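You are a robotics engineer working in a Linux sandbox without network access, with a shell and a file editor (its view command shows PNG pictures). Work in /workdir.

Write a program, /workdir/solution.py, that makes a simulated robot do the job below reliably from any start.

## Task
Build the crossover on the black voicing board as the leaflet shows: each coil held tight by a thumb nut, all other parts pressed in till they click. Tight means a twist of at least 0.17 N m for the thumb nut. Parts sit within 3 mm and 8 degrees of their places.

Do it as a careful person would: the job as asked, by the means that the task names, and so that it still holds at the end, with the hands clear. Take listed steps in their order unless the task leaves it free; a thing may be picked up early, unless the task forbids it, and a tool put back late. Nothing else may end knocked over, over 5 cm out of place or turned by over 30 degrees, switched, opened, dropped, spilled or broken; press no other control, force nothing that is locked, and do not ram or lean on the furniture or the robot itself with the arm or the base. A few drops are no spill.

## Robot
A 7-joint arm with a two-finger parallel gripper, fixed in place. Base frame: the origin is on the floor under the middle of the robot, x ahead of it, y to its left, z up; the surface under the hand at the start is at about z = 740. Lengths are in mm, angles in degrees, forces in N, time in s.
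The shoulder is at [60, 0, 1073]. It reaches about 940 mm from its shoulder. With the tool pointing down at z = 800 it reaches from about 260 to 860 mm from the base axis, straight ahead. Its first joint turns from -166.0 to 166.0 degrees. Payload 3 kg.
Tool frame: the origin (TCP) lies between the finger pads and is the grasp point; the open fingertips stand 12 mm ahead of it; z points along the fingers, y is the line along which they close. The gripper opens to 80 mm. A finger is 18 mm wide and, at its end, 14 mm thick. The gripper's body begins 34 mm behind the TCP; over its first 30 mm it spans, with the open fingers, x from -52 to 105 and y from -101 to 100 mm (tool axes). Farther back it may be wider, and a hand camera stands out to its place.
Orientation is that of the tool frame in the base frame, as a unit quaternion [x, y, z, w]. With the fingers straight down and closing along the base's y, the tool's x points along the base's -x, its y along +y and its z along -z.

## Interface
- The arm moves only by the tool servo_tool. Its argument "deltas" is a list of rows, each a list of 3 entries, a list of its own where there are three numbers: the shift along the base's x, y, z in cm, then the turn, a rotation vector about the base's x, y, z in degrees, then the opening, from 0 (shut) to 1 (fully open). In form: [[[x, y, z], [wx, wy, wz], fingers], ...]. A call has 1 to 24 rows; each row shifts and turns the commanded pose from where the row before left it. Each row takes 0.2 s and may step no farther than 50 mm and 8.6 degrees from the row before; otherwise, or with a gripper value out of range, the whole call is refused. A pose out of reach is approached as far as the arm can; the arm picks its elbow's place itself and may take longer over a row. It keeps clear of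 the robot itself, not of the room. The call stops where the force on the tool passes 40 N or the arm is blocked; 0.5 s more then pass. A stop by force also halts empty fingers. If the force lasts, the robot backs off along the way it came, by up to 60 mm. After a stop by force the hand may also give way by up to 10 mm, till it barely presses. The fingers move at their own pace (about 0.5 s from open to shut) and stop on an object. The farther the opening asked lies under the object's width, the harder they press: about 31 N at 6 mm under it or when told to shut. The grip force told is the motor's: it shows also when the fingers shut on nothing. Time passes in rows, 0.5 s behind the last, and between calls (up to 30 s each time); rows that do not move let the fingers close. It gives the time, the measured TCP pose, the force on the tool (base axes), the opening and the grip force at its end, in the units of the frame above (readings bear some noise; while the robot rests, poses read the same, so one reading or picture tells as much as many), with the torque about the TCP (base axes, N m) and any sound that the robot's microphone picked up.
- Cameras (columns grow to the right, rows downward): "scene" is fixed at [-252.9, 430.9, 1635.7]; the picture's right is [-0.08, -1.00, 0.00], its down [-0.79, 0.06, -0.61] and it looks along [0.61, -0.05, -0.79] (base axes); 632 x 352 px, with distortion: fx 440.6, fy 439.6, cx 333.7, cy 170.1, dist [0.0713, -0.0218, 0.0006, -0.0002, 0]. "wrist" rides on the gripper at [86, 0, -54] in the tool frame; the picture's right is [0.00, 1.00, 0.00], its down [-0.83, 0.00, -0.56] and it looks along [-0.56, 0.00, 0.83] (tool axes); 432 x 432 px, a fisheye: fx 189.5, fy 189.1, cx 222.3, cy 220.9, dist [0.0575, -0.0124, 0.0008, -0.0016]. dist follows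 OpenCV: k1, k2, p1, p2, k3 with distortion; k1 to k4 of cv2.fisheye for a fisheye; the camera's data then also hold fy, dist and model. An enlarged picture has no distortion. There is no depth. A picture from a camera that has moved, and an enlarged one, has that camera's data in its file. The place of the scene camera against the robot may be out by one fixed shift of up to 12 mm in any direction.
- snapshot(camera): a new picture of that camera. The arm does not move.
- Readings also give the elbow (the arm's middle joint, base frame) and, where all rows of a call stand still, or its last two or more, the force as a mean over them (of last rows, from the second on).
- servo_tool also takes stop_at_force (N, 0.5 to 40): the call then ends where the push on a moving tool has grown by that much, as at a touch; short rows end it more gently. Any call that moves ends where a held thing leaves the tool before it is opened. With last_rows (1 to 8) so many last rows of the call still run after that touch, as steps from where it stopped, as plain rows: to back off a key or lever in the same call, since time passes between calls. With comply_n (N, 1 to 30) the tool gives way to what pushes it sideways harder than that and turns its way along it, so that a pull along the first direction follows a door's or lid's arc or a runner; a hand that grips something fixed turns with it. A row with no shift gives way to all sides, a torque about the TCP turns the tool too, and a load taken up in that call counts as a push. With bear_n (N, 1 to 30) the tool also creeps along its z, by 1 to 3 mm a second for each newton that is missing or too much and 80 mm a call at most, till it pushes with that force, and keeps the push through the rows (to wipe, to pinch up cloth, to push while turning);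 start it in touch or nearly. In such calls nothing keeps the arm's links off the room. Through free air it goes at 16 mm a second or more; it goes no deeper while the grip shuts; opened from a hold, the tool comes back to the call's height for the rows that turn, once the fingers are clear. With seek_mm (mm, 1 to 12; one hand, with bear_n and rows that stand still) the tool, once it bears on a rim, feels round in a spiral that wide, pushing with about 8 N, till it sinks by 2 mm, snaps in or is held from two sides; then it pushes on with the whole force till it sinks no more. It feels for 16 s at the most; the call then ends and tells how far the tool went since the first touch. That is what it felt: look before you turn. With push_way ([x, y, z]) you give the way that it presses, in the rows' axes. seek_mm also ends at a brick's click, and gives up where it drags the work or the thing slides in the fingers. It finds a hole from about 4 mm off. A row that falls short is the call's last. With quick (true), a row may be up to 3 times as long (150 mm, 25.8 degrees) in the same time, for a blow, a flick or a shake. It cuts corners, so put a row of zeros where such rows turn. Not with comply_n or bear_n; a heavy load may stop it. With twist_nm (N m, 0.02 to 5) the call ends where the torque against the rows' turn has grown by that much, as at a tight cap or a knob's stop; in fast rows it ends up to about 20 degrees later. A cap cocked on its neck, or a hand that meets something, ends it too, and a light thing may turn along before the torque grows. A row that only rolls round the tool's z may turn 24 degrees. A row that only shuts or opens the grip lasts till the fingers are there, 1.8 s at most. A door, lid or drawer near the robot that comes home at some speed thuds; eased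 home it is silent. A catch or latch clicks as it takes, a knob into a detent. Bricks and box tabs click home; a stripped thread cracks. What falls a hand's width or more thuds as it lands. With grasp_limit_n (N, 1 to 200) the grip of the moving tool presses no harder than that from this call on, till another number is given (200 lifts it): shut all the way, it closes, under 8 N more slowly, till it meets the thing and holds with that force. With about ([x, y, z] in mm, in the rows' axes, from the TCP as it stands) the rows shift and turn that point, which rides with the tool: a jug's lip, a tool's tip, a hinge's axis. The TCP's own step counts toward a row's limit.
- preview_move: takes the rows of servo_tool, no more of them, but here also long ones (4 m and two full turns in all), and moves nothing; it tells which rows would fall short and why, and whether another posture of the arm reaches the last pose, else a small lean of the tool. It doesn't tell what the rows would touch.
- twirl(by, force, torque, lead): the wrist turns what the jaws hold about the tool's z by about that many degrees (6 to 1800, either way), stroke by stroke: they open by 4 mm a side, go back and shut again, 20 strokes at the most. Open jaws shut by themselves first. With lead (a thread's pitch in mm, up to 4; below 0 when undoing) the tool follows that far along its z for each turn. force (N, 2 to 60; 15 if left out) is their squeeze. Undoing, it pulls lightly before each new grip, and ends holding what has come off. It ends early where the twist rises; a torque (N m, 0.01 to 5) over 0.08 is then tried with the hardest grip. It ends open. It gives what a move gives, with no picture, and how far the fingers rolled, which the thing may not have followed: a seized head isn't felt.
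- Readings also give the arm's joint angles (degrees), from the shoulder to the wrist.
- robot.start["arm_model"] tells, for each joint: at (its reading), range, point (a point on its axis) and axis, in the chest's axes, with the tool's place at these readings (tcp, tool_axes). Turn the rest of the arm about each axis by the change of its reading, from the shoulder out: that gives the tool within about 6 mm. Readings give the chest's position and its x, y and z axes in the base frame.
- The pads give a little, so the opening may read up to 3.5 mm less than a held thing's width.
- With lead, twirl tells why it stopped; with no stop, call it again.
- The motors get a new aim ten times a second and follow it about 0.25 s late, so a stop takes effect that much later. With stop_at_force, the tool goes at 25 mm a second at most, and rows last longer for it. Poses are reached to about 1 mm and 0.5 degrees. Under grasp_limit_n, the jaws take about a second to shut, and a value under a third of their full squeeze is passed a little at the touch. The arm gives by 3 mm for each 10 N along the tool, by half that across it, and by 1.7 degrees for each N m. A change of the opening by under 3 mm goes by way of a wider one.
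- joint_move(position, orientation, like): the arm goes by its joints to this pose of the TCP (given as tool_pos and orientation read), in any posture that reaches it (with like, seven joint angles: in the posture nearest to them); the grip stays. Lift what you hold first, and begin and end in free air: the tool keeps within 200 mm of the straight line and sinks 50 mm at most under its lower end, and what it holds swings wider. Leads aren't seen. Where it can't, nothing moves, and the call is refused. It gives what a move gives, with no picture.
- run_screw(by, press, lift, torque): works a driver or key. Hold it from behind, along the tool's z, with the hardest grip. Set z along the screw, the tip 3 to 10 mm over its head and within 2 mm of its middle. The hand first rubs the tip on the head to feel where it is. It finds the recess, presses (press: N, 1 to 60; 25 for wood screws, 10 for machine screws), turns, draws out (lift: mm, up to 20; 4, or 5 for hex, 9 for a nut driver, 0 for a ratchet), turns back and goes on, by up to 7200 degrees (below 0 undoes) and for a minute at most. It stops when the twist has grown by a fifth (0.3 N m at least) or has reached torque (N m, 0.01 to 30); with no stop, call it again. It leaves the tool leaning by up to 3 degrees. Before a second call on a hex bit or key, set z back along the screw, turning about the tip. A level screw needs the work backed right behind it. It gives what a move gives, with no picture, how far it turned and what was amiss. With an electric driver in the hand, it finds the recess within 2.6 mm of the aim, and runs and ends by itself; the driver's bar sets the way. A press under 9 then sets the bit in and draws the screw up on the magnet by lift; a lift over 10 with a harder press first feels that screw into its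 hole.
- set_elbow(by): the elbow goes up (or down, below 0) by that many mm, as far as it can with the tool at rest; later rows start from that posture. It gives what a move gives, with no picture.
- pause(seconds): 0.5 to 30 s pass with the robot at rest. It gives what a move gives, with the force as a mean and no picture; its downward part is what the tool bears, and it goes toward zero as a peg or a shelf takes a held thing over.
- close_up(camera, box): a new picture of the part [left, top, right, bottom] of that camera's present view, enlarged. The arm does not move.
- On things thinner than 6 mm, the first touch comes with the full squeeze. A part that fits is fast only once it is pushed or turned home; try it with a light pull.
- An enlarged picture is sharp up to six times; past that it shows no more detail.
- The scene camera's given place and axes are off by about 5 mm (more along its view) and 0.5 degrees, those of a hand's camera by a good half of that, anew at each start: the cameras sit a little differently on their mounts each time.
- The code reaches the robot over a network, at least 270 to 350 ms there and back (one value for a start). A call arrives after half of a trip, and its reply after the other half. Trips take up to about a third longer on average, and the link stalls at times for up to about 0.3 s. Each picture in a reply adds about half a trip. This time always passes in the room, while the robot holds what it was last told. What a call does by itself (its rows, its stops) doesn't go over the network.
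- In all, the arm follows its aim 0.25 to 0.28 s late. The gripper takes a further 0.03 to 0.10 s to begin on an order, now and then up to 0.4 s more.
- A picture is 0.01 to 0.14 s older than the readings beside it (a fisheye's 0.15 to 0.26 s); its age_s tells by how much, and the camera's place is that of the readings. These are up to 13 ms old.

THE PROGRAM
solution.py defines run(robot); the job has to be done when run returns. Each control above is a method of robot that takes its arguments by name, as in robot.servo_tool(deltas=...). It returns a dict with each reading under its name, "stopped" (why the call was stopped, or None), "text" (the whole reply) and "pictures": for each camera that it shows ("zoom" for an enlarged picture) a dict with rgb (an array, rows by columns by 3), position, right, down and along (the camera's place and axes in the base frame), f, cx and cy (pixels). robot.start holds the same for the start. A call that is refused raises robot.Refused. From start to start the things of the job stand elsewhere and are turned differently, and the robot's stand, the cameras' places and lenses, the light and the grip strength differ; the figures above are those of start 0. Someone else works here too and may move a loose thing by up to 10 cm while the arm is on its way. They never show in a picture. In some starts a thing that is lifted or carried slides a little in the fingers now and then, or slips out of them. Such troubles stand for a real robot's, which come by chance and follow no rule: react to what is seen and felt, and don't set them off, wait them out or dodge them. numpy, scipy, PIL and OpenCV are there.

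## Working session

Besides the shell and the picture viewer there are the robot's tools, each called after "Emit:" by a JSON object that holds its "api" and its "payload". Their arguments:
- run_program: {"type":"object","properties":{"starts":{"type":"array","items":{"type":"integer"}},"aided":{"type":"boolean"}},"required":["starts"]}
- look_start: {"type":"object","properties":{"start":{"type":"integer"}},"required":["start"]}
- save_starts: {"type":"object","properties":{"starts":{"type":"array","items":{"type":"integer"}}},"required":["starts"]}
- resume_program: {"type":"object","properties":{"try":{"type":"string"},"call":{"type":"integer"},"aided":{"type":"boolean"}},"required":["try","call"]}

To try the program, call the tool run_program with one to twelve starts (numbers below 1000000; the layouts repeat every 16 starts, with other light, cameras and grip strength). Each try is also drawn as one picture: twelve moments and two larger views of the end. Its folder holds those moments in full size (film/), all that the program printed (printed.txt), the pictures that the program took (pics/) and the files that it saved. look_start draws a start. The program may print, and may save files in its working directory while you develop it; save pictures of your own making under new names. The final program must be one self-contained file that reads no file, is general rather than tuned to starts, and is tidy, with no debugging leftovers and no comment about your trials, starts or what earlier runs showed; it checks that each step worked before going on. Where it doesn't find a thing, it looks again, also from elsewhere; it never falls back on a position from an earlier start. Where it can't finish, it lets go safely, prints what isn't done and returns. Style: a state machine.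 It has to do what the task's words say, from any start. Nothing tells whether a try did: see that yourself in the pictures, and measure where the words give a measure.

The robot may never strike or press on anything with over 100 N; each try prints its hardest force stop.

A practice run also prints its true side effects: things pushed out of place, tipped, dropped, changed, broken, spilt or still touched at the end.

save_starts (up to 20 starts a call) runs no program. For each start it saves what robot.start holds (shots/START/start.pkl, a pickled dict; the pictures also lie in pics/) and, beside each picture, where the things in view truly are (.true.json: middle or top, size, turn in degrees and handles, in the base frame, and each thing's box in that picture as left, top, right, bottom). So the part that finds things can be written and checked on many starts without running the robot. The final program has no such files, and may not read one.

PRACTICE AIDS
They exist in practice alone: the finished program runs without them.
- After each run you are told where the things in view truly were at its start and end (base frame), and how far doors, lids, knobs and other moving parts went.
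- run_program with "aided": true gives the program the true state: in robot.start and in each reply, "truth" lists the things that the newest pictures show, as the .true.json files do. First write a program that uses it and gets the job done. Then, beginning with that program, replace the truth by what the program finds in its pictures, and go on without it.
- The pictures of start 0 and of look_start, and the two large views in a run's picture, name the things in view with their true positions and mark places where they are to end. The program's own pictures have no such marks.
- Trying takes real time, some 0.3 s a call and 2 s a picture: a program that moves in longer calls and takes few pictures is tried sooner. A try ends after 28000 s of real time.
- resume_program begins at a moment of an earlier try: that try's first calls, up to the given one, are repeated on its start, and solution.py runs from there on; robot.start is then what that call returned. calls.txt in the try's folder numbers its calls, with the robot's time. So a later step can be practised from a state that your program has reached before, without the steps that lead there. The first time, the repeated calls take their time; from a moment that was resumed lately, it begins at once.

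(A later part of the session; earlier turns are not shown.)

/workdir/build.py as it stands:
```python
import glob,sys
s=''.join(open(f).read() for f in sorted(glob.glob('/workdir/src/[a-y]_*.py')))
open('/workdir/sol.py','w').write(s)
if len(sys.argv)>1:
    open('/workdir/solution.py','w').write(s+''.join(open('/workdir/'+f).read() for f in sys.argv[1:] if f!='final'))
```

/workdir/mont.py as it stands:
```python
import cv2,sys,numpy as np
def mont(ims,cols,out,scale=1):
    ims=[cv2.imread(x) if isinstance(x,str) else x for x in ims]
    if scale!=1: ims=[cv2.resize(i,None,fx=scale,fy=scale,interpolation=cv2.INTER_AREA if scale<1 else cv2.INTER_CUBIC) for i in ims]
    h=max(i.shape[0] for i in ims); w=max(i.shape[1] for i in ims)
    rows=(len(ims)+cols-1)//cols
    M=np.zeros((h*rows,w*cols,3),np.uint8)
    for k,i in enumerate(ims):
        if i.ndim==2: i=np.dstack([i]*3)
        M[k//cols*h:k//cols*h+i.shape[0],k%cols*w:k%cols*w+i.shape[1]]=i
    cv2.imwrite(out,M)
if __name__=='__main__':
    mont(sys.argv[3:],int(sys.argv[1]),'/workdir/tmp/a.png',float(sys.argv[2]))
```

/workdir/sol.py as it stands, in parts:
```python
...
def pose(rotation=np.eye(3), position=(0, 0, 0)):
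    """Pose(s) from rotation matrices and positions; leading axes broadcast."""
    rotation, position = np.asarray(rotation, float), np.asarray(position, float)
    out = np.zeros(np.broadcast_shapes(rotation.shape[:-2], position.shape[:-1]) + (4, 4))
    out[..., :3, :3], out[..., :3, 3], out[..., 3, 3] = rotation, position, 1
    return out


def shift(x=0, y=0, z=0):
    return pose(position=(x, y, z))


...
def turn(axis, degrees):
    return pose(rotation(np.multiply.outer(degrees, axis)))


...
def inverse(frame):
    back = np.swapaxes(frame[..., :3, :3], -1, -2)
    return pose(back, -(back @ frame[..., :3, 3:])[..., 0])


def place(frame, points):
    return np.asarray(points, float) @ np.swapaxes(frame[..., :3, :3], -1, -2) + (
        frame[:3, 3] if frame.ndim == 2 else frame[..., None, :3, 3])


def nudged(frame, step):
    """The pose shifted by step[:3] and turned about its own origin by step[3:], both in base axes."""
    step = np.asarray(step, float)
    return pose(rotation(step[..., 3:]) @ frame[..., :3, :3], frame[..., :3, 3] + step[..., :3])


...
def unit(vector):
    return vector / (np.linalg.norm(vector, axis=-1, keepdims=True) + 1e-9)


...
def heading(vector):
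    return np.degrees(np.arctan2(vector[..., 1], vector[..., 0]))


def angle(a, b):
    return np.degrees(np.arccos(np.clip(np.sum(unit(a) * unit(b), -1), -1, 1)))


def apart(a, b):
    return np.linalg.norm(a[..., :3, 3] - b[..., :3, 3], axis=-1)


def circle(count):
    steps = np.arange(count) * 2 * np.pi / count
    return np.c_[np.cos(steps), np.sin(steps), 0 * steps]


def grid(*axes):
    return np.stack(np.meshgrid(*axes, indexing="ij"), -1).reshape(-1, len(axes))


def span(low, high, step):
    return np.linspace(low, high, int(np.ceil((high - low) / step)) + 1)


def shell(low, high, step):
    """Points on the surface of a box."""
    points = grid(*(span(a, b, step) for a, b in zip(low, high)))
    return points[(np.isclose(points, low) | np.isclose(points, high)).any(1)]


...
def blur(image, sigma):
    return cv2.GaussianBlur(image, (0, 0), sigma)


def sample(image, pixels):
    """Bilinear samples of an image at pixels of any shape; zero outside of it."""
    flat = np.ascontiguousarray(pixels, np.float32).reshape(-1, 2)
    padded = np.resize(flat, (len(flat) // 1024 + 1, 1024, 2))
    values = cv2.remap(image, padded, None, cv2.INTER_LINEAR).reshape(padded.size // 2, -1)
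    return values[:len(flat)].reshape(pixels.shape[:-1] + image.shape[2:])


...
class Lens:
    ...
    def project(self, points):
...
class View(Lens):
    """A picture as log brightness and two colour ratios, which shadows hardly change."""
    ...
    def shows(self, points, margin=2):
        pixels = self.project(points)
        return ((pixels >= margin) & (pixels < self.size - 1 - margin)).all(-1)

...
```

View /workdir/tmp/a.png

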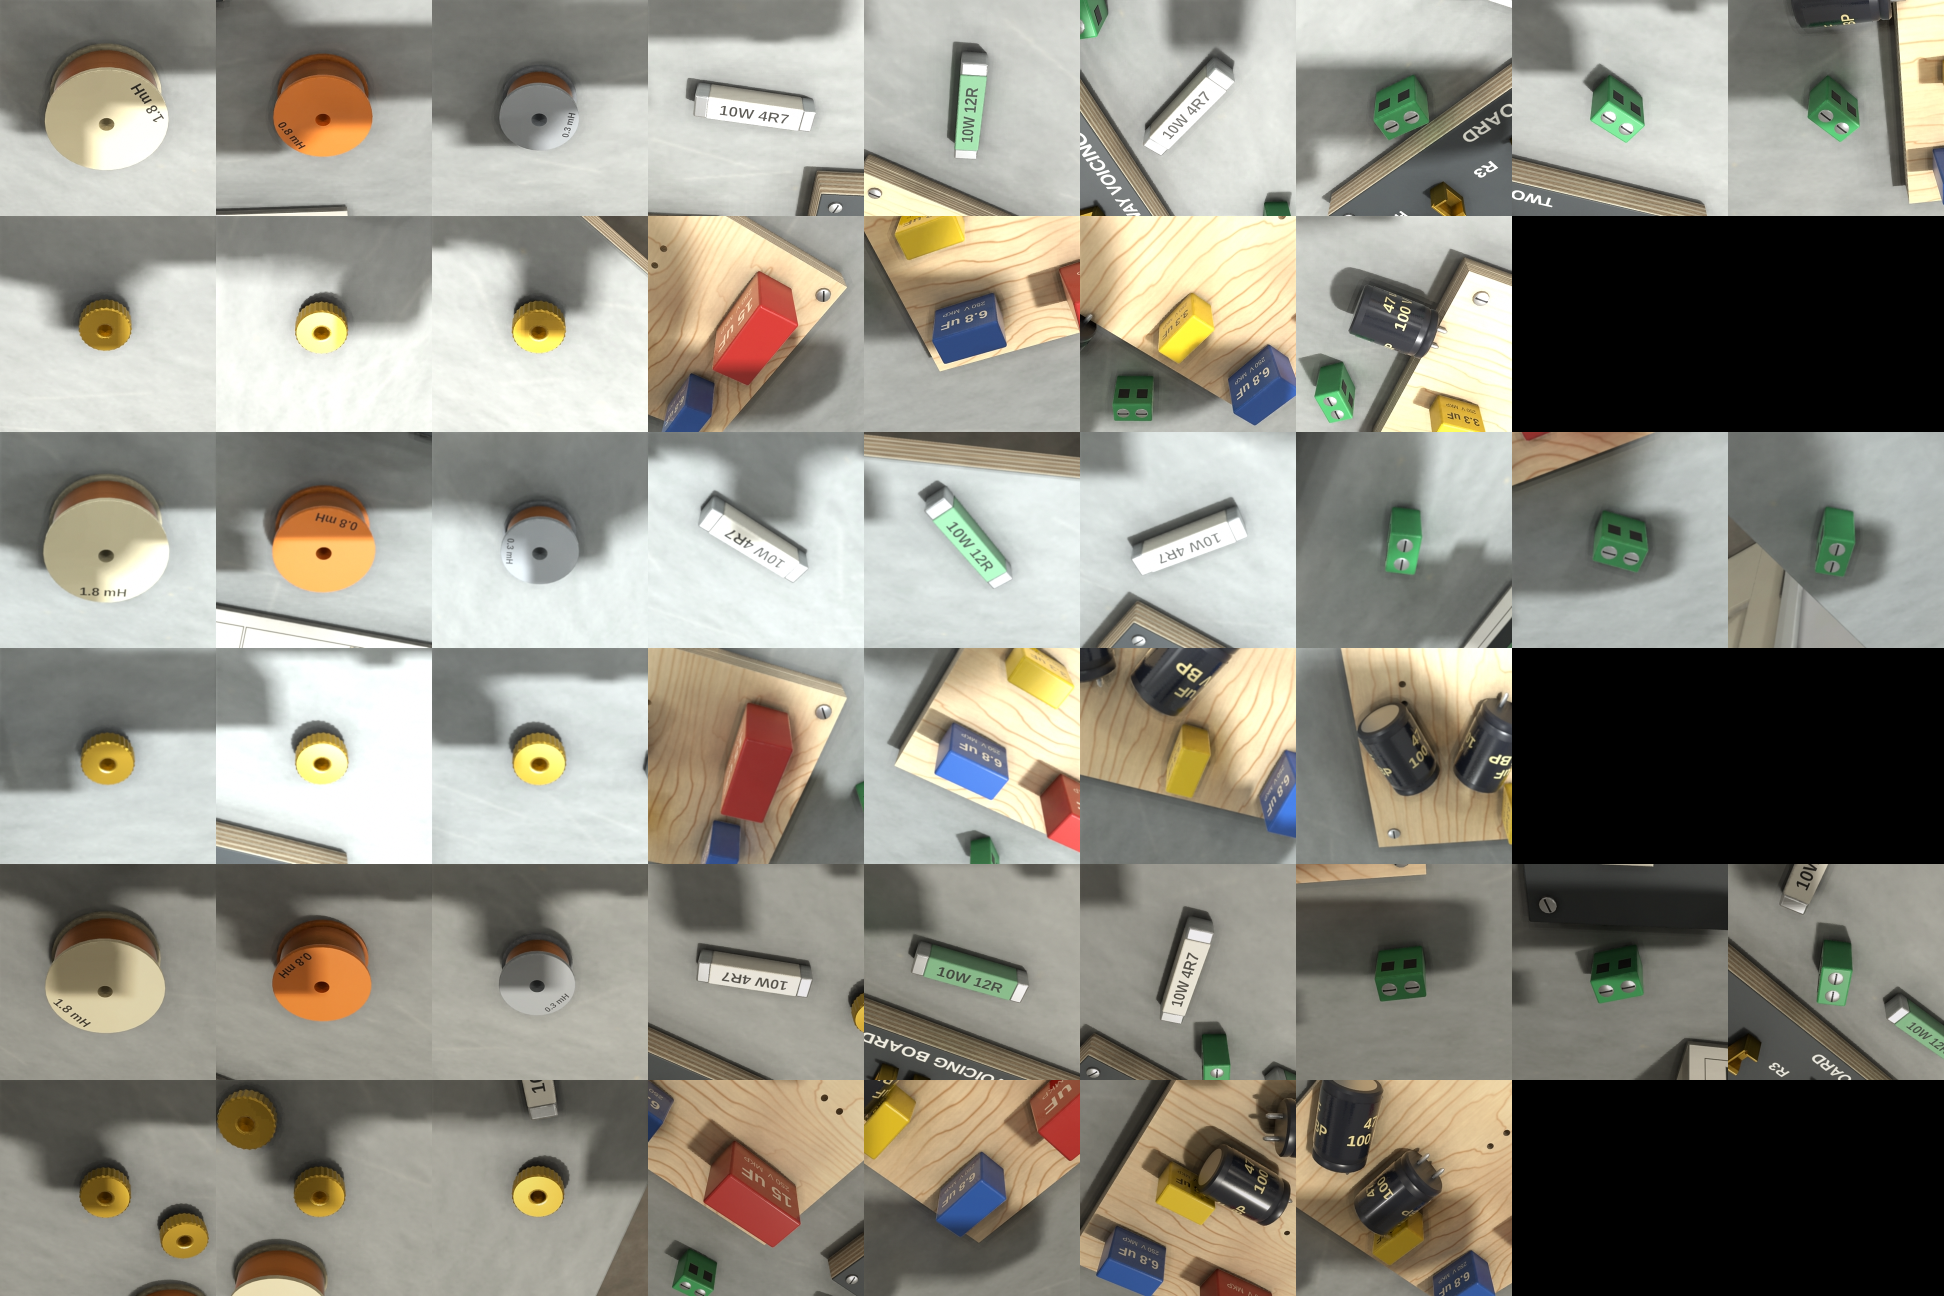

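```bash
cd /workdir && cat > src/b_things.py <<'E'

# ---------------------------------------------------------------- shapes

class Solid:
    """A box (three sizes) or an upright cylinder (diameter and height) round a centre."""

    def __init__(self, size, centre=(0, 0, 0)):
        self.round = len(size) == 2
        self.half = np.array([size[0], size[-2], size[-1]]) / 2
        self.centre = np.array(centre, float)

    def crossing(self, points, ways, grow=0.0):
        """Where rays enter and leave the solid, as multiples of their ways."""
        start, half, ways = points - self.centre, self.half + grow, ways + 1e-9
        near, far = (-half * np.sign(ways) - start) / ways, (half * np.sign(ways) - start) / ways
        if self.round:
            a, b = np.sum(ways[..., :2] ** 2, -1), np.sum(start[..., :2] * ways[..., :2], -1)
            root = np.sqrt(np.maximum(b * b - a * (np.sum(start[..., :2] ** 2, -1) - half[0] ** 2), 0))
            return np.maximum(near[..., 2], (-b - root) / a), np.minimum(far[..., 2], (root - b) / a)
        return near.max(-1), far.min(-1)

    def hides(self, points, eye, grow=-0.2):
        near, far = self.crossing(points, eye - points, grow)
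        return np.maximum(near, 0) < np.minimum(far, 1)

    def edges(self, step):
        if self.round:
            return [ring(self.centre + side * self.half * Z, self.half[0], step) for side in (-1, 1)]
        corners = self.centre + self.half * np.array(list(product((-1, 1), repeat=3)))
        return [line(a, b, step) for a in corners for b in corners if (a < b).sum() == 1 and (a <= b).all()]

    def flanks(self, eye, step):
        """The two straight sides of a cylinder's outline, for each eye."""
        towards = (eye - self.centre) * (1, 1, 0)
        inward = np.minimum(self.half[0] / (np.linalg.norm(towards, axis=-1, keepdims=True) + 1e-9), 1)
        across = np.cross(Z, unit(towards)) * np.sqrt(1 - inward ** 2)
        axis = line(self.centre - self.half * Z, self.centre + self.half * Z, step)[:, :3]
        return np.concatenate([axis + self.half[0] * (unit(towards) * inward + side * across) for side in (-1, 1)], -2)

    def skin(self, step):
        points = shell(-self.half, self.half, step)
        if self.round:
            points[:, :2] = unit(points[:, :2]) * abs(points[:, :2]).max(1, keepdims=True)
        return points + self.centre


def line(start, end, step):
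    """Points along an edge, each followed by the piece of edge that it stands for."""
    count = max(2, round(np.linalg.norm(np.subtract(end, start)) / step))
    piece = np.subtract(end, start) / count
    return np.c_[start + np.outer(np.arange(count) + 0.5, piece), np.tile(piece, (count, 1))]


def ring(centre, radius, step):
    spokes = circle(max(12, round(2 * np.pi * radius / step))) * radius
    return np.c_[centre + spokes, np.cross(Z, spokes) * 2 * np.pi / len(spokes)]


def loop(corners, step):
    return np.vstack([line(a, b, step) for a, b in zip(corners, np.roll(corners, -1, 0))])


@dataclass(frozen=True)
class Paint:
    """Log ratios of red and of blue to green, and the range of log brightness, all against the table."""
    red: float
    blue: float
    darkest: float = -9
    brightest: float = 9


@dataclass(eq=False)
class Kind:
    """What one sort of part looks like. Its frame lies in the middle of the body, z up as it sits on the board."""
    name: str
    body: Solid
    solids: list
    paints: dict
    marks: list = field(default_factory=list)
    pitch: float = 0
    rests: tuple = (Z,)

    def __post_init__(self):
        self.step = max(2.0, self.body.half.sum() / 16)
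        self.legs = [Solid((1.6, LEG), (side * self.pitch / 2, 0, -self.body.half[2] - LEG / 2))
                     for side in (-1, 1) if self.pitch]
        self.edges = np.vstack([edge for solid in self.solids for edge in solid.edges(self.step)] + self.marks)
        self.skin = np.vstack([solid.skin(3) for solid in [self.body] + self.legs])

    @property
    def spins(self):
        return self.body.round and not self.pitch

    def outline(self, eye, legs=True):
        """Points and pieces of the edges, for eyes given in the part's frame."""
        edges = [np.broadcast_to(self.edges, (len(eye),) + self.edges.shape)]
        for solid in self.solids + self.legs * legs:
            if solid.round and solid.half[2] > 1.5:
                points = solid.flanks(eye, self.step)
                edges.append(np.concatenate([points, 0 * points + 4 * solid.half * Z / points.shape[1]], -1))
        edges = np.concatenate(edges, 1)
        return edges[..., :3], edges[..., 3:]

    def hides(self, points, eye):
        return np.any([solid.hides(points, eye) for solid in self.solids], 0)


LEG = 7
COPPER, BRASS, BLACK = Paint(0.65, -0.45), Paint(0.2, -0.9), Paint(0, 0.05, brightest=-0.9)


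def spots(solid, step=5):
    """Points on a solid's faces, away from its edges."""
    points = solid.skin(step)
    local = abs(points - solid.centre)
    if solid.round:
        local[:, :2] = np.linalg.norm(local[:, :2], axis=1, keepdims=True) * (1, 0)
    return points[(local > solid.half - 1).sum(1) == 1]


def coil(name, diameter, height, paint):
    flanges = [Solid((diameter, 1.6), Z * side * (height / 2 - 0.8)) for side in (-1, 1)]
    winding = Solid((diameter - 3, height - 3.2))
    faces = np.vstack([circle(12) * diameter * share + Z * side * height / 2 for share in (0.2, 0.4) for side in (-1, 1)])
    return Kind(name, Solid((diameter, height)), flanges + [winding],
                {paint: faces, COPPER: circle(24) * (diameter - 3) / 2 - Z * height / 5},
                [ring(Z * side * height / 2, 3.3, 1) for side in (-1, 1)], rests=(Z, X))


def resistor(name, paint):
    body = Solid((56, 12, 12))
    return Kind(name, body, [body], {paint: spots(Solid((44, 12, 12)), 3)},
                [loop([(x, -6, -6), (x, 6, -6), (x, 6, 6), (x, -6, 6)], 2.5) for x in (-22, 22)], rests=(Z, Y, -Z))


def terminal():
    body = Solid((22, 14, 24))
    screws = [ring((x, 0, 12), 3.7, 2) for x in (-5.2, 5.2)]
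    mouths = [loop([(x - 3, y, -6), (x + 3, y, -6), (x + 3, y, 1), (x - 3, y, 1)], 2) for x in (-5.2, 5.2) for y in (-7, 7)]
    return Kind("terminal block", body, [body], {Paint(-0.6, -0.38): spots(body, 3)}, screws + mouths, rests=(Z, Y, X, -Z))


def thumb_nut():
    knurl, collar = Solid((24.6, 10), Z * 2), Solid((14, 4), -Z * 5)
    return Kind("thumb nut", Solid((25, 14)), [knurl, collar], {BRASS: spots(knurl, 3)},
                [ring(Z * side * 7, 3.7, 1.5) for side in (-1, 1)], rests=(Z, -Z, X))


def box_capacitor(name, size, pitch, paint):
    body = Solid(size)
    return Kind(name, body, [body], {paint: spots(body)}, pitch=pitch, rests=(Z, Y, X, -Z))


def round_capacitor():
    body = Solid((25, 38))
    sleeve = grid(range(16), (-14, -7, 0, 7, 14))
    return Kind("round capacitor", body, [body], {BLACK: circle(16)[sleeve[:, 0]] * 12.5 + np.outer(sleeve[:, 1], Z)},
                [ring(Z * 19, 10, 2)], pitch=10, rests=(Z, Y, -Z))


# ---------------------------------------------------------------- the bench and the leaflet's steps

BOARD = (320, 200, 18)
TRAY = (140, 170, 15)
RINGS = ((-108, 60, 29.6), (-25, 60, 24.6), (45, 60, 19.6))                  # u, v, radius
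SOCKETS = ((-75, -6, 44, 22, 30), (-8, -6, 34, 18, 22.5), (50, -6, 28, 15, 15),  # u, v, length, width, pitch
           (122, 62, 24, 18, 10), (122, 2, 24, 18, 10))
SOCKET_TOP = 8

WHITE_RESISTOR = resistor("white resistor", Paint(0.01, -0.01, darkest=-0.9))
GREEN_RESISTOR = resistor("green resistor", Paint(-0.27, -0.2))
TERMINAL, NUT, ROUND_CAPACITOR = terminal(), thumb_nut(), round_capacitor()
COILS = (coil("cream coil", 56, 26, Paint(0.04, -0.13)), coil("orange coil", 46, 22, Paint(0.42, -0.5)),
         coil("grey coil", 36, 19, Paint(-0.01, 0.02)))
BOX_CAPACITORS = (box_capacitor("red capacitor", (42, 20, 32), 30, Paint(0.8, -0.04)),
                  box_capacitor("blue capacitor", (32, 16, 26), 22.5, Paint(-0.32, 0.48)),
                  box_capacitor("yellow capacitor", (26, 13, 21), 15, Paint(0.1, -0.95)))
KINDS = (WHITE_RESISTOR, GREEN_RESISTOR, TERMINAL, NUT, ROUND_CAPACITOR, *COILS, *BOX_CAPACITORS)
E
cat > src/d_match.py <<'E'

# ---------------------------------------------------------------- finding parts

class Sight:
    """A view prepared for matching: how well each pixel fits each slant of edge, and each paint."""
    SLANTS = 12

    def __init__(self, view, target, blocked=None, res=0.75):
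        self.view, self.blocked = view, blocked
        self.scale = min(1.0, np.linalg.norm(view.pose[:3, 3] - target) / view.focal[0] / res)
        self.image = cv2.resize(view.image, None, fx=self.scale, fy=self.scale, interpolation=cv2.INTER_AREA)
        dx, dy = (cv2.Sobel(blur(self.image, 0.7), cv2.CV_32F, *order, scale=0.125) for order in ((1, 0), (0, 1)))
        cos, sin = np.sum(dx * dx - dy * dy, -1), np.sum(2 * dx * dy, -1)
        power = np.hypot(cos, sin) + 1e-9
        sharp = np.maximum(np.sqrt(power) - 0.8 * blur(np.sqrt(power), 2.5), 0)
        self.sharp = sharp / (sharp + 0.01)
        cos, sin = (blur(part * self.sharp / power, 0.8) for part in (cos, sin))
        slants = np.arange(self.SLANTS) * 2 * np.pi / self.SLANTS
        self.edges = np.stack([cos * np.cos(a) + sin * np.sin(a) for a in slants]).astype(np.float32)
        self.painted = {}

    def paint(self, paint):
        if paint not in self.painted:
            colour, tint = np.array([paint.red, paint.blue], np.float32), self.image[..., 1:]
            share = np.clip(tint @ colour / (colour @ colour), 0.6, 1.5)
            off = np.linalg.norm(tint - share[..., None] * colour, axis=-1) / (0.06 + 0.2 * np.linalg.norm(colour) * share)
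            lit = np.minimum(self.image[..., 0] - paint.darkest, paint.brightest - self.image[..., 0])
            self.painted[paint] = np.exp(-off ** 2 / 2) * np.clip(0.5 + 3 * lit, 0, 1)
        return self.painted[paint]

    def cells(self, pixels):
        """Indices into a flattened map."""
        column, row = np.rint((pixels + 0.5) * self.scale - 0.5).astype(np.int64).T
        return (row * self.image.shape[1] + column).T

    def visible(self, kind, frames, local):
        """Base-frame points and whether each is in sight, for points of a part at several poses."""
        eye, points = self.view.pose[:3, 3], place(frames, local)
        seen = ~kind.hides(local, place(inverse(frames), [eye])) & self.view.shows(points)
        return points, seen & ~self.blocked(points, eye) if self.blocked else seen

    def outline(self, kind, frames, legs=True):
        """Points of a part's edges, their pixels, the normals there and their weights."""
        local, pieces = kind.outline(place(inverse(frames), [self.view.pose[:3, 3]]), legs)
        points, seen = self.visible(kind, frames, local)
        pixels = self.view.project(points)
        along = self.view.project(place(frames, local + pieces)) - pixels
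        return points, pixels, unit(along[..., ::-1] * (1, -1)), seen * np.linalg.norm(along, axis=-1)

    def scores(self, kind, frames, offsets, legs=True):
        """For each pose and each offset from it, how well outline and paint fit: 0 to about 0.7."""
        middle = frames[:, :3, 3].mean(0)
        moves = self.cells(self.view.project(middle + offsets) - self.view.project(middle) + 0.5 / self.scale - 0.5)

        def mean(values, cells, weights):
            return np.array([w[w > 0] @ values.take(c[w > 0, None] + moves, mode="clip") for c, w in zip(cells, weights)])

        _, pixels, normals, weights = self.outline(kind, frames, legs)
        slant = np.rint(heading(normals) / 180 * self.SLANTS).astype(int) % self.SLANTS
        least = 4 * kind.body.half.sum() * self.view.focal[0] / np.linalg.norm(self.view.pose[:3, 3] - middle)
        weights = weights / np.maximum(weights.sum(1, keepdims=True), least)
        fit, paint, count = mean(self.edges, self.cells(pixels) + slant * self.sharp.size, weights), 0, 1e-6
        for colour, local in kind.paints.items():
            points, seen = self.visible(kind, frames, local)
            paint = paint + mean(self.paint(colour), self.cells(self.view.project(points)), seen.astype(np.float32))
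            count = count + seen.sum(1, keepdims=True)
        return np.maximum(fit, 0) * np.minimum(paint / count / 0.6, 1)


def match(sights, kind, frames, reach, step=1.0, keep=1, legs=True):
    """The best of some poses, each tried at all level offsets within reach."""
    offsets = grid(span(-reach, reach, step), span(-reach, reach, step), [0])
    scores = np.mean([sight.scores(kind, frames, offsets, legs) for sight in sights], 0)
    best = np.argsort(-scores.max(1))[:keep]
    return [(scores[i].max(), pose(position=offsets[scores[i].argmax()]) @ frames[i]) for i in best]


def rating(sights, kind, frame, legs=True):
    return float(np.mean([sight.scores(kind, frame[None], np.zeros((1, 3)), legs) for sight in sights]))


def refine(sights, kind, frame, slack, axes=np.eye(3), legs=True, reaches=(2.0, 1.2, 0.7, 0.5)):
    """Pulls a pose onto the nearest edges; slack says how far it may shift along and turn about the axes."""
    basis, state = np.kron(np.eye(2), axes) * slack, np.zeros(6)
    for reach in reaches:
        now, system, pull = nudged(frame, basis @ state), np.eye(6), -state
        for sight in sights:
            view = sight.view
            points, pixels, normals, weights = (a[0] for a in sight.outline(kind, now[None], legs))
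            size = apart(view.pose, now) / view.focal[0]
            steps = np.linspace(-reach, reach, 21) * max(1, size / 0.35)
            profile = pixels[:, None] + normals[:, None] * steps[:, None] / size
            strength = np.linalg.norm(sample(view.image, profile + normals[:, None] * 0.8)
                                      - sample(view.image, profile - normals[:, None] * 0.8), axis=-1)
            tops = (strength[:, 1:-1] >= strength[:, :-2]) & (strength[:, 1:-1] > strength[:, 2:])
            worth = tops * strength[:, 1:-1] / (strength[:, 1:-1] + 0.06) * np.exp(-(steps[1:-1] / steps[-1]) ** 2)
            gaps, trust = steps[1:-1][worth.argmax(1)], worth.max(1) ** 2 * weights * size / 0.5
            moves = np.stack([(basis[:3, k] + np.cross(np.radians(basis[3:, k]), points - now[:3, 3])) for k in range(6)])
            slopes = np.sum((view.project(points + moves * 1e-3) - pixels) * normals, -1).T * size * 1e3
            system, pull = system + slopes.T @ (slopes * trust[:, None]), pull + slopes.T @ (gaps * trust)
        state = state + np.linalg.solve(system, pull)
    return nudged(frame, basis @ state)


def upended(up):
    """The least turn that brings a direction of a part to the top."""
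    return turn(unit(np.cross(up, Z)) if abs(up[2]) < 0.999 else X, angle(up, Z))


def resting(kind, turns, point, legs=True):
    """Poses with these turns whose lowest point lies on the level of a point."""
    skin = kind.skin if legs else kind.body.skin(6)
    return pose(turns[..., :3, :3], point - np.multiply.outer(np.min(turns[..., 2, :3] @ skin.T, -1), Z))


def rest_turns(kind, ups, step=10):
    turns = []
    for up in ups:
        level = abs(up[2]) > 0.999
        turns += [turn(Z, yaw) @ upended(up) for yaw in ([0] if level and kind.body.round else range(0, 180 if level else 360, step))]
    return np.array(turns)

E
cat > dv.py <<'E'
import sol,pickle,numpy as np,cv2,time,sys
from sol import *
from mont import mont
np.set_printoptions(precision=2,suppress=True,linewidth=170)
cal=pickle.load(open('/workdir/tmp/cal.pkl','rb'))
KN={k.name:k for k in KINDS}
def load(s):
    d=pickle.load(open(f'/workdir/runs/012_start{s}/data.pkl','rb')); B,M=cal[s]; allp=[]
    for x in d['data']:
        v=x['view']=View(x['pic']); v.pose=v.given@M; v.rgb=x['pic']['rgb']
        if x['tag']=='survey':
            P=place(B,grid(span(-450,-180,5),span(-220,130,5),[-18])); allp.append(sample(v.image,v.project(P[v.shows(P)])))
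    T=np.concatenate(allp); cast=np.median(T,0)
    for x in d['data']:
        x['view'].image-=cast*(0,1,1); x['view'].image[...,0]-=np.percentile(x['view'].image[...,0],75)
    return d,B
def tframe(t):
    k=KN[t['name']]; return pose(position=np.array(t['centre'])+(0,0,3.5 if k.pitch and not t['tilt'] else 0))@turn(Z,t['yaw'])
def draw(sight,kind,F,half=None,size=300,legs=True,text='',im=None):
    v=sight.view; c=v.project(F[:3,3]); half=(half or np.linalg.norm(kind.body.half)+8)*v.focal[0]/apart(v.pose,F); k=size/2/half
    A=np.array([[k,0,size/2-k*c[0]],[0,k,size/2-k*c[1]]]); im=cv2.warpAffine(v.rgb[:,:,::-1],A,(size,size),flags=cv2.INTER_CUBIC)
    _,px,n,w=sight.outline(kind,F[None],legs)
    for p in px[0][w[0]>0]: cv2.circle(im,tuple(np.rint((p*k+A[:,2])*16).astype(int).tolist()),14,(255,0,255),-1,cv2.LINE_AA,4)
    cv2.putText(im,text,(3,14),0,.45,(0,0,255),1); return im
E
cat > t_close.py <<'E'
from dv import *
S={}; ims={}
for s in range(20,32):
    d,B=load(s)
    for x in d['data']:
        t=x['tag']
        if not isinstance(t,dict) or 'round' in t['name']: continue
        k=KN[t['name']]; T=tframe(t); v=x['view']
        if np.linalg.norm(v.project(T[:3,3])-216)>80: continue
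        t0=time.time(); si=Sight(v,T[:3,3]); floor=755 if k.pitch else 740
        sc,F=match([si],k,resting(k,rest_turns(k,[Z]),np.array([*T[:2,3]+(5,-4),floor]),False),15,legs=False)[0]
        F=refine([si],k,F,(3,3,0,0,0,8*(not k.spins)),legs=False); r=rating([si],k,F,False)
        e=F[:3,3]-T[:3,3]; along=unit((T[:3,3]-v.pose[:3,3])*(1,1,0))
        S.setdefault(k.name,[]).append([sc,r,np.linalg.norm(e[:2]),e@along,0 if k.spins else (heading(F[:3,0])-t['yaw']+90)%180-90,time.time()-t0])
        ims.setdefault(k.name,[]).append((r,draw(si,k,F,legs=False,size=380,text=f'{s} {r:.2f} {e[:2]}')))
for n,a in S.items(): print(f'{n:17}',len(a),*np.percentile(a,[0,50,100],axis=0).T)
mont([sorted(a,key=lambda x:x[0])[int(sys.argv[1])][1] for a in ims.values()],5,'tmp/a.png')
E
python3 build.py && python3 t_close.py -2
```

```text
cream coil        12 [0.41 0.51 0.54] [0.45 0.54 0.56] [0.17 0.57 1.31] [-1.31 -0.25  0.65] [0. 0. 0.] [0.04 0.04 0.05]
orange coil       12 [0.62 0.64 0.71] [0.68 0.72 0.73] [0.28 0.7  1.08] [-1.   -0.12  0.6 ] [0. 0. 0.] [0.04 0.04 0.04]
grey coil         12 [0.39 0.43 0.47] [0.42 0.45 0.49] [0.3  0.71 1.38] [-1.36 -0.52  0.15] [0. 0. 0.] [0.04 0.04 0.05]
white resistor    23 [0.3  0.38 0.51] [0.34 0.45 0.53] [0.16 0.6  8.2 ] [-0.93 -0.13  7.96] [-2.42  0.32  3.65] [0.05 0.05 0.06]
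green resistor    12 [0.32 0.43 0.53] [0.39 0.5  0.59] [0.23 0.7  5.35] [-5.35 -0.38  0.57] [-3.3  -0.11  1.07] [0.05 0.05 0.12]
terminal block    36 [0.45 0.53 0.6 ] [0.47 0.55 0.67] [0.04 0.59 1.2 ] [-1.  -0.1  0.8] [-5.3   0.21  3.12] [0.05 0.06 0.07]
thumb nut         36 [0.57 0.7  0.78] [0.62 0.7  0.75] [0.18 0.73 1.61] [-1.21 -0.19  1.61] [0. 0. 0.] [0.03 0.03 0.04]
red capacitor     12 [0.48 0.51 0.67] [0.52 0.59 0.65] [0.21 0.63 1.54] [-1.26 -0.07  0.88] [-3.74  0.32  2.85] [0.05 0.05 0.05]
blue capacitor    12 [0.31 0.48 0.6 ] [0.35 0.45 0.65] [0.2  0.61 1.08] [-0.96 -0.24  0.43] [-3.67  0.08  1.87] [0.04 0.05 0.05]
yellow capacitor  12 [0.43 0.61 0.7 ] [0.45 0.61 0.73] [0.24 0.76 1.15] [-1.   -0.42  0.65] [-3.15  0.52  4.34] [0.04 0.04 0.05]
```

View /workdir/tmp/a.png

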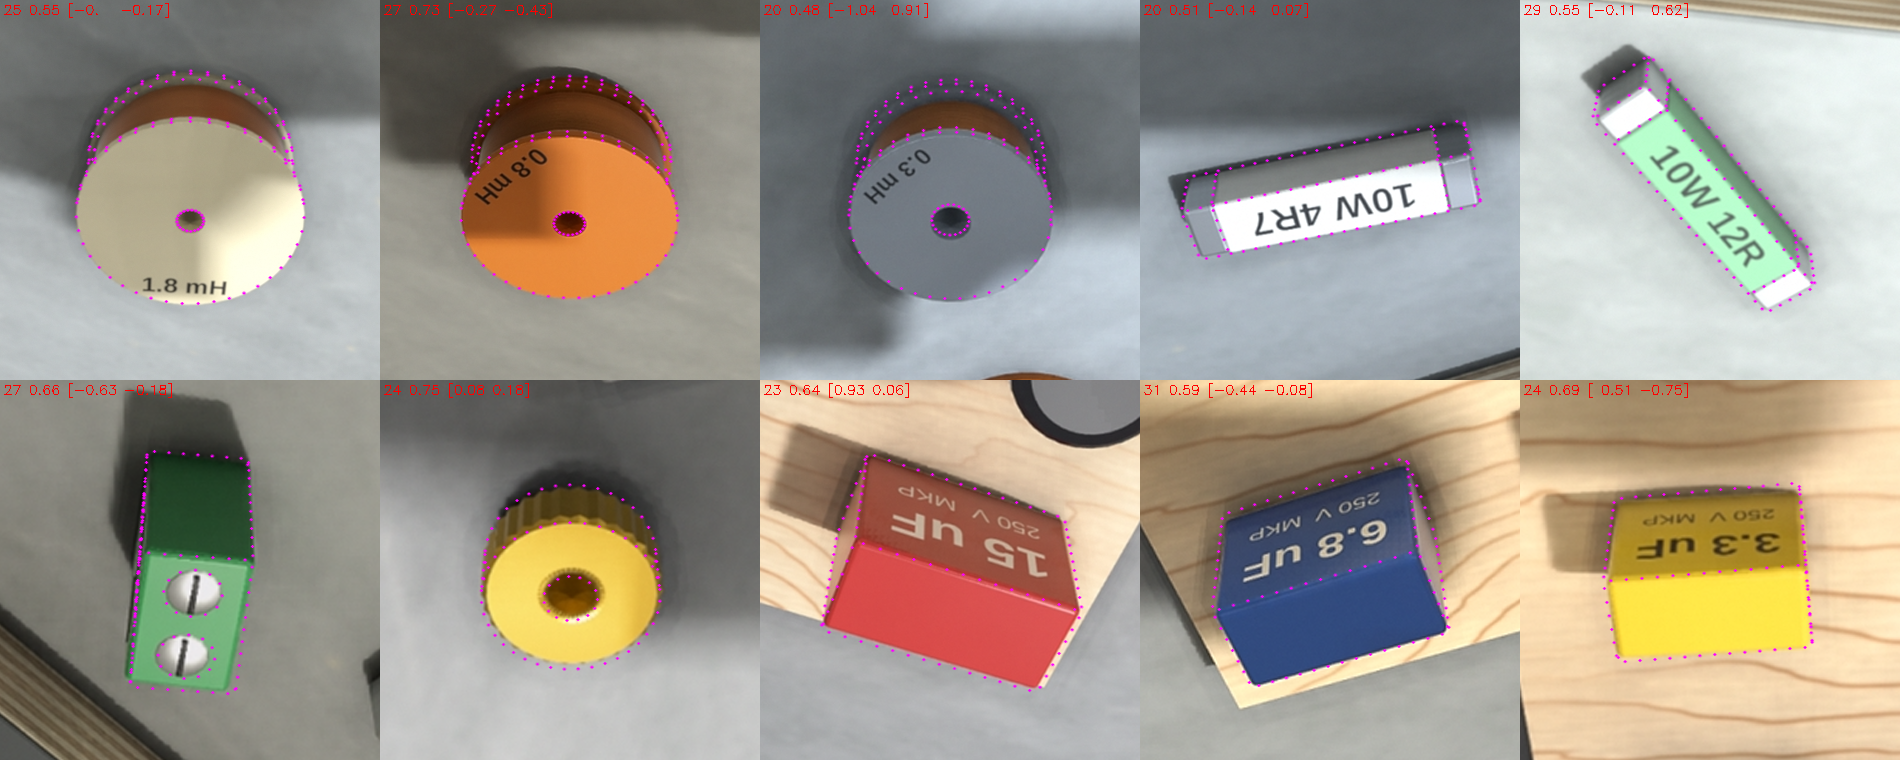

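```bash
cd /workdir && cat > t_dims.py <<'E'
from dv import *
D={}
for s in range(20,32):
    d,B=load(s)
    for x in d['data']:
        t=x['tag']
        if not isinstance(t,dict) or 'round' in t['name']: continue
        k=KN[t['name']]; T=tframe(t); v=x['view']
        if np.linalg.norm(v.project(T[:3,3])-216)>80: continue
        T[2,3]=(755 if k.pitch else 740)+k.body.half[2]
        D.setdefault(k.name,[]).append([Sight(v,T[:3,3],res=.3),T])
def mk_coil(k,p):
    d,h=2*k.body.half[0],2*k.body.half[2]; dd,hh,fl,w,hole=p
    return Kind('',k.body,[Solid((d-dd,fl),Z*s*((h-hh)/2-fl/2)) for s in(-1,1)]+[Solid((d-w,h-hh-2*fl))],k.paints,[ring(Z*s*h/2,hole,1) for s in(-1,1)])
def mk_res(k,p):
    l,w,h,x=p; return Kind('',k.body,[Solid((l,w,h))],k.paints,[loop([(a,-w/2,-h/2),(a,w/2,-h/2),(a,w/2,h/2),(a,-w/2,h/2)],2.5) for a in(-x,x)])
def mk_term(k,p):
    l,w,h,sx,sr,sz,mx,mw,z0,z1,my=p
    return Kind('',k.body,[Solid((l,w,h))],k.paints,[ring((x,0,sz),sr,2) for x in(-sx,sx)]+[loop([(x-mw,y,z0),(x+mw,y,z0),(x+mw,y,z1),(x-mw,y,z1)],2) for x in(-mx,mx) for y in(-my,my)])
def mk_nut(k,p):
    d,top,bot,r,hz=p; return Kind('',k.body,[Solid((d,top-bot),Z*(top+bot)/2)],k.paints,[ring(Z*hz,r,1.5)])
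def mk_box(k,p): return Kind('',k.body,[Solid(2*k.body.half-p[:3],Z*p[3])],k.paints)
jobs=[('coil',mk_coil,[0.2,0.2,1.6,5,3.3]),('resistor',mk_res,[55.6,11.6,11.6,22]),('terminal',mk_term,[21.4,13.4,23.4,5.2,3.5,12,5.2,3,-5,2,7]),('nut',mk_nut,[24.4,6.8,-3,4,7]),('capacitor',mk_box,[.6,.6,.6,0])]
for key,mk,p in jobs:
  for n in D:
    if key not in n: continue
    k=KN[n]; p=np.array(p,float)
    def f(p):
        K=mk(k,p); return np.mean([rating([si],K,F,False) for si,F in D[n]])
    for it,st in enumerate((.6,.4,.3,.2,.15,.1)):
        K=mk(k,p)
        for e in D[n]: e[1]=refine([e[0]],K,e[1],(3,3,0,0,0,8*(not k.spins)),legs=False,reaches=(1.2,.7,.5))
        for j in range(len(p)):
            c=[p+np.eye(len(p))[j]*st*m for m in(-2,-1,0,1,2)]; p=max(c,key=f)
    print(n,p,round(f(p),3))
E
time python3 t_dims.py
```

```text
cream coil [-0.3   0.75  2.1   4.1   3.5 ] 0.586
orange coil [-0.3   0.75  0.5   5.8   3.5 ] 0.726
grey coil [-0.3   0.55  2.1   4.25  3.5 ] 0.509
white resistor [54.8 11.8 11.  21.6] 0.61
green resistor [54.75 11.5  11.15 22.  ] 0.667
terminal block [21.55 13.7  22.9   5.2   3.55 12.    2.9  -0.5  -5.8  -1.5   3.5 ] 0.754
thumb nut [24.6   6.4  -1.    3.45  6.95] 0.714
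red capacitor [0.6  0.75 1.   0.  ] 0.667
blue capacitor [ 0.85 -0.45  2.3   0.  ] 0.613
yellow capacitor [0.6  0.55 1.4  0.  ] 0.727
real	1m12.185s
user	1m9.104s
sys	0m3.626s
```

```bash
cd /workdir && cat > tmp/rect.py <<'E'
import sys; sys.path.insert(0,'/workdir')
from dv import *
def rect(v,F,half,res=.08):
    g=np.arange(-half,half,res); P=place(F,grid(-g,g,[0])[:,[1,0,2]]).reshape(len(g),len(g),3)
    im=cv2.remap(v.rgb[:,:,::-1],v.project(P).astype(np.float32),None,cv2.INTER_CUBIC)
    for t in np.arange(-half//2*2,half,2):
        i=int((t+half)/res); c=(255,0,255) if t%10==0 else (255,255,0)
        cv2.line(im,(i,len(g)//2-4),(i,len(g)//2+4),c,1); cv2.line(im,(len(g)//2-4,i),(len(g)//2+4,i),c,1)
    return im
ims=[]
def get(s,name,j=0):
    d,B=load(s); x=[x for x in d['data'] if isinstance(x['tag'],dict) and name in x['tag']['name']][j]; t=x['tag']; k=KN[t['name']]; T=tframe(t); T[2,3]=(755 if k.pitch else 740)+k.body.half[2]
    si=Sight(x['view'],T[:3,3]); F=refine([si],k,T,(3,3,0,0,0,1*(not k.spins)),legs=False)
    if k.spins: F=pose(position=F[:3,3])@turn(Z,heading(x['view'].pose[:3,3]-F[:3,3])+90)
    return x['view'],F,k
v,F,k=get(21,'terminal',0); sg=np.sign(place(inverse(F),v.pose[:3,3])[1]); ims+=[rect(v,F@shift(z=12),15),rect(v,F@shift(y=7*sg)@turn(X,90),15)]
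v,F,k=get(23,'terminal',2); sg=np.sign(place(inverse(F),v.pose[:3,3])[1]); ims+=[rect(v,F@shift(z=12),15),rect(v,F@shift(y=7*sg)@turn(X,90),15)]
v,F,k=get(24,'nut',0); ims+=[rect(v,F@shift(z=7),15),rect(v,F@shift(y=-12.4)@turn(X,90),15)]
v,F,k=get(21,'orange',0); ims+=[rect(v,F@shift(z=11),30,.16),rect(v,F@shift(y=-23)@turn(X,90),15)]
v,F,k=get(21,'grey',0); ims+=[rect(v,F@shift(y=-18)@turn(X,90),15)]
v,F,k=get(21,'cream',0); ims+=[rect(v,F@shift(y=-28)@turn(X,90),15)]
v,F,k=get(27,'green',0); ims+=[rect(v,F@shift(z=6),30,.16)]
v,F,k=get(21,'white',0); ims+=[rect(v,F@shift(z=6),30,.16)]
v,F,k=get(21,'red',0); ims+=[rect(v,F@shift(z=16),30,.16)]
v,F,k=get(21,'blue',0); ims+=[rect(v,F@shift(z=13),30,.16)]
v,F,k=get(21,'yellow',0); ims+=[rect(v,F@shift(z=10.5),15)]
mont(ims,5,'tmp/a.png')
E
python3 tmp/rect.py
```

```text
(no output)
```

View /workdir/tmp/a.png

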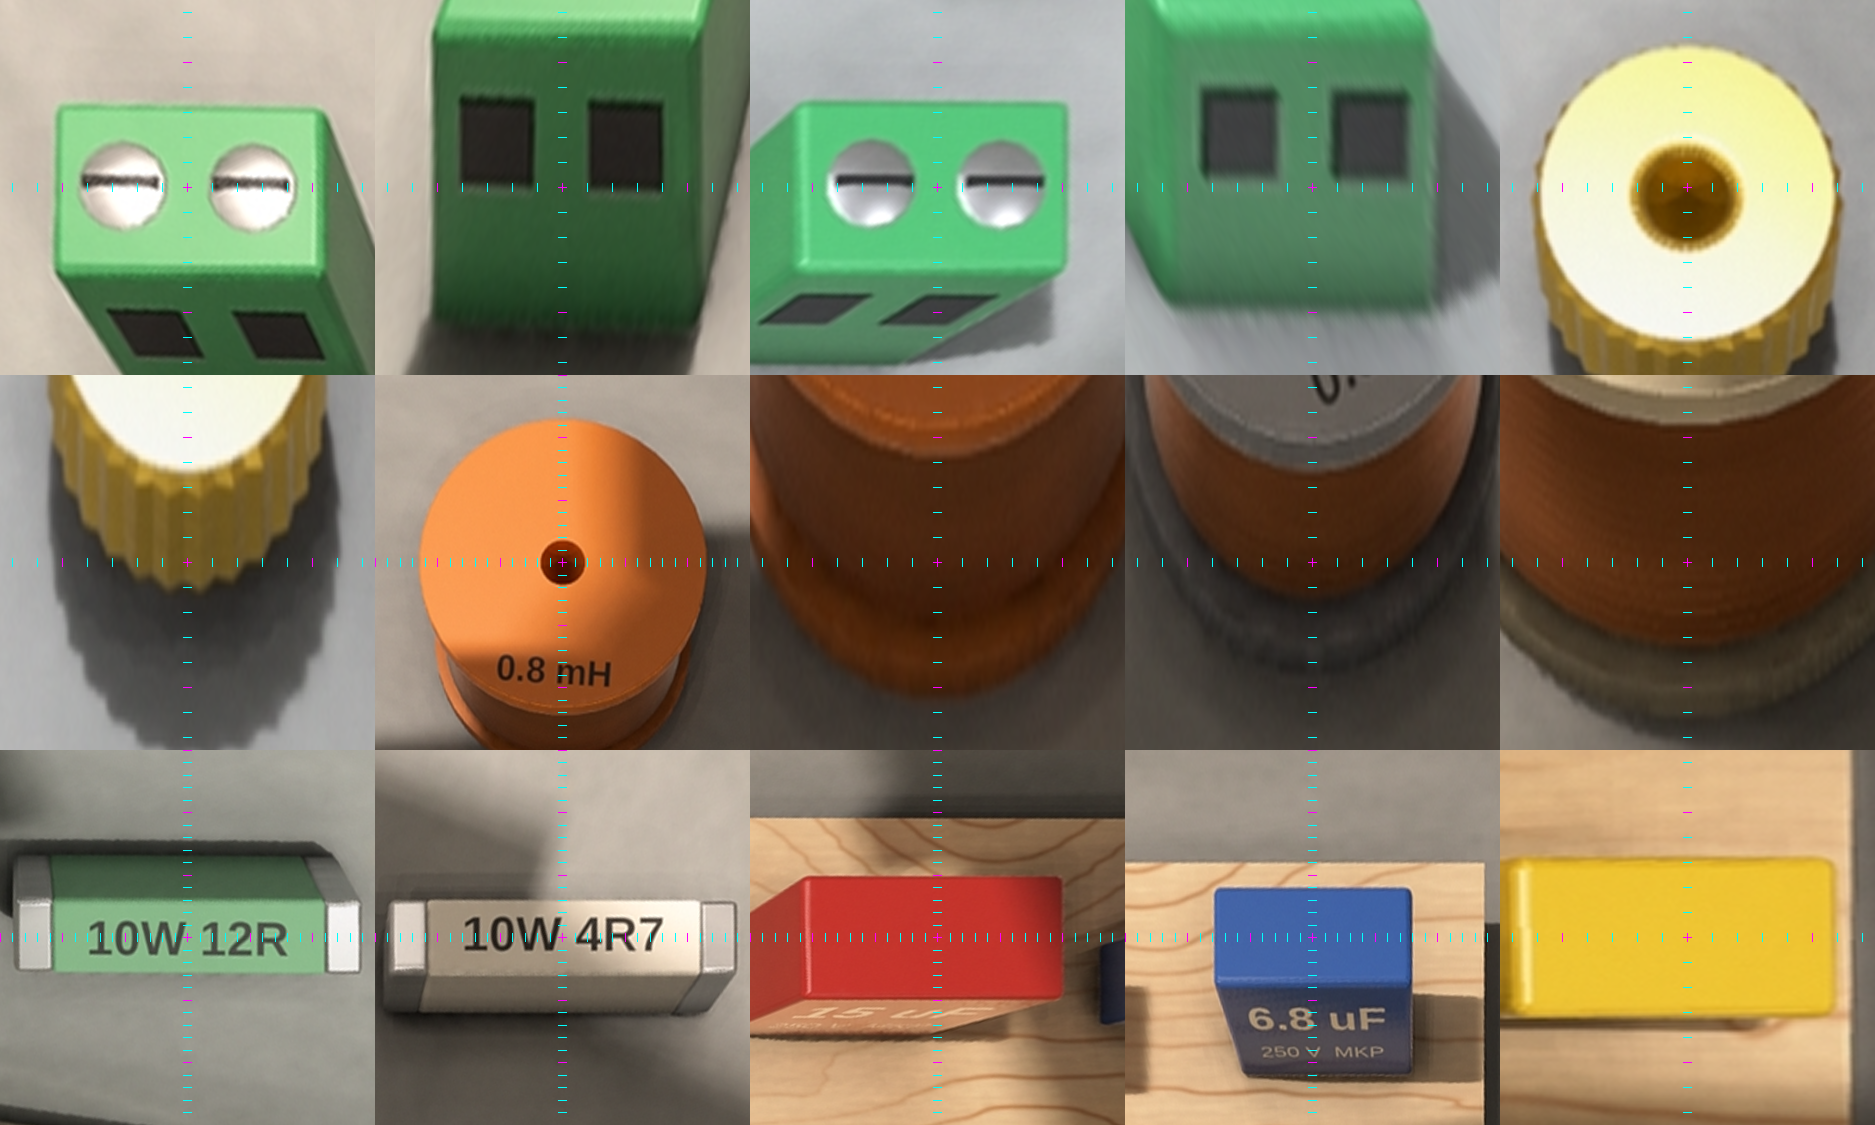

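```bash
cd /workdir && python3 - <<'E'
s=open('src/b_things.py').read()
s=s.replace("Solid((diameter, 1.6), Z * side * (height / 2 - 0.8))","Solid((diameter, 2), Z * side * (height / 2 - 1))").replace("Solid((diameter - 3, height - 3.2))","Solid((diameter - 5.6, height - 4))").replace("circle(24) * (diameter - 3) / 2 - Z * height / 5","circle(24) * winding.half[0] - Z * height / 5").replace("height / 2, 3.3, 1)","height / 2, 3.5, 1)")
s=s.replace("""    body = Solid((56, 12, 12))
    return Kind(name, body, [body], {paint: spots(Solid((44, 12, 12)), 3)},
                [loop([(x, -6, -6), (x, 6, -6), (x, 6, 6), (x, -6, 6)], 2.5) for x in (-22, 22)], rests=(Z, Y, -Z))""",
"""    seams = [loop([(x, -5.8, -5.8), (x, 5.8, -5.8), (x, 5.8, 5.8), (x, -5.8, 5.8)], 2.5) for x in (-22, 22)]
    return Kind(name, Solid((56, 12, 12)), [Solid((55.4, 11.6, 11.6))], {paint: spots(Solid((44, 12, 12)), 3)}, seams,
                rests=(Z, Y, -Z))""")
s=s.replace("ring((x, 0, 12), 3.7, 2)","ring((x, 0, 12), 3.5, 2)").replace("[(x - 3, y, -6), (x + 3, y, -6), (x + 3, y, 1), (x - 3, y, 1)], 2) for x in (-5.2, 5.2)","[(x - 3, y, 0), (x + 3, y, 0), (x + 3, y, 7), (x - 3, y, 7)], 2) for x in (-5.1, 5.1)").replace('"terminal block", body, [body]','"terminal block", body, [Solid((21.5, 13.5, 23.5))]')
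s=s.replace("Solid((24.6, 10), Z * 2), Solid((14, 4), -Z * 5)","Solid((24.3, 8.6), Z * 2.4), Solid((14, 5), -Z * 4.5)").replace("[ring(Z * side * 7, 3.7, 1.5) for side in (-1, 1)]","[ring(Z * side * 7, 4.3, 1.5) for side in (-1, 1)]")
s=s.replace("return Kind(name, body, [body], {paint: spots(body)}, pitch","return Kind(name, body, [Solid(np.subtract(size, 0.6))], {paint: spots(body)}, pitch")
open('src/b_things.py','w').write(s)
E
python3 build.py; cat > tmp/leaf.py <<'E'
import sys; sys.path.insert(0,'/workdir')
from dv import *
d,B=load(20); M=cal[20][1]
v=View(d['start']['pictures']['wrist']); v.pose=v.given@M; v.rgb=d['start']['pictures']['wrist']['rgb']
sv=[x['view'] for x in d['data'] if x['tag']=='survey']
ims=[]
for lean in (25,30):
  for w in (v,sv[3],sv[1]):
    F=B@shift(-84.5,206,-18)@turn(X,90-lean); us,vs=np.arange(-250,250,.8),np.arange(330,-20,-.8)
    P=place(F,grid(vs,us,[0])[:,[1,0,2]]).reshape(len(vs),len(us),3); im=cv2.remap(w.rgb[:,:,::-1],w.project(P).astype(np.float32),None,cv2.INTER_CUBIC)
    for u in range(-240,250,10): cv2.line(im,(int((u+250)/.8),200),(int((u+250)/.8),205+8*(u%50==0)),(255,0,255))
    for u in range(0,330,10): cv2.line(im,(300,int((330-u)/.8)),(305+8*(u%50==0),int((330-u)/.8)),(255,0,255))
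    ims.append(im)
mont(ims,3,'tmp/a.png')
E
python3 tmp/leaf.py; python3 - <<'E'
import json,glob
for f in glob.glob('/workdir/shots/*/pics/000_wrist.true.json'):
    for t in json.load(open(f))['things']:
        if 'leaf' in t['name']: print(f[15:18],{k:v for k,v in t.items() if k!='box'})
E
```

```text
(no output)
```

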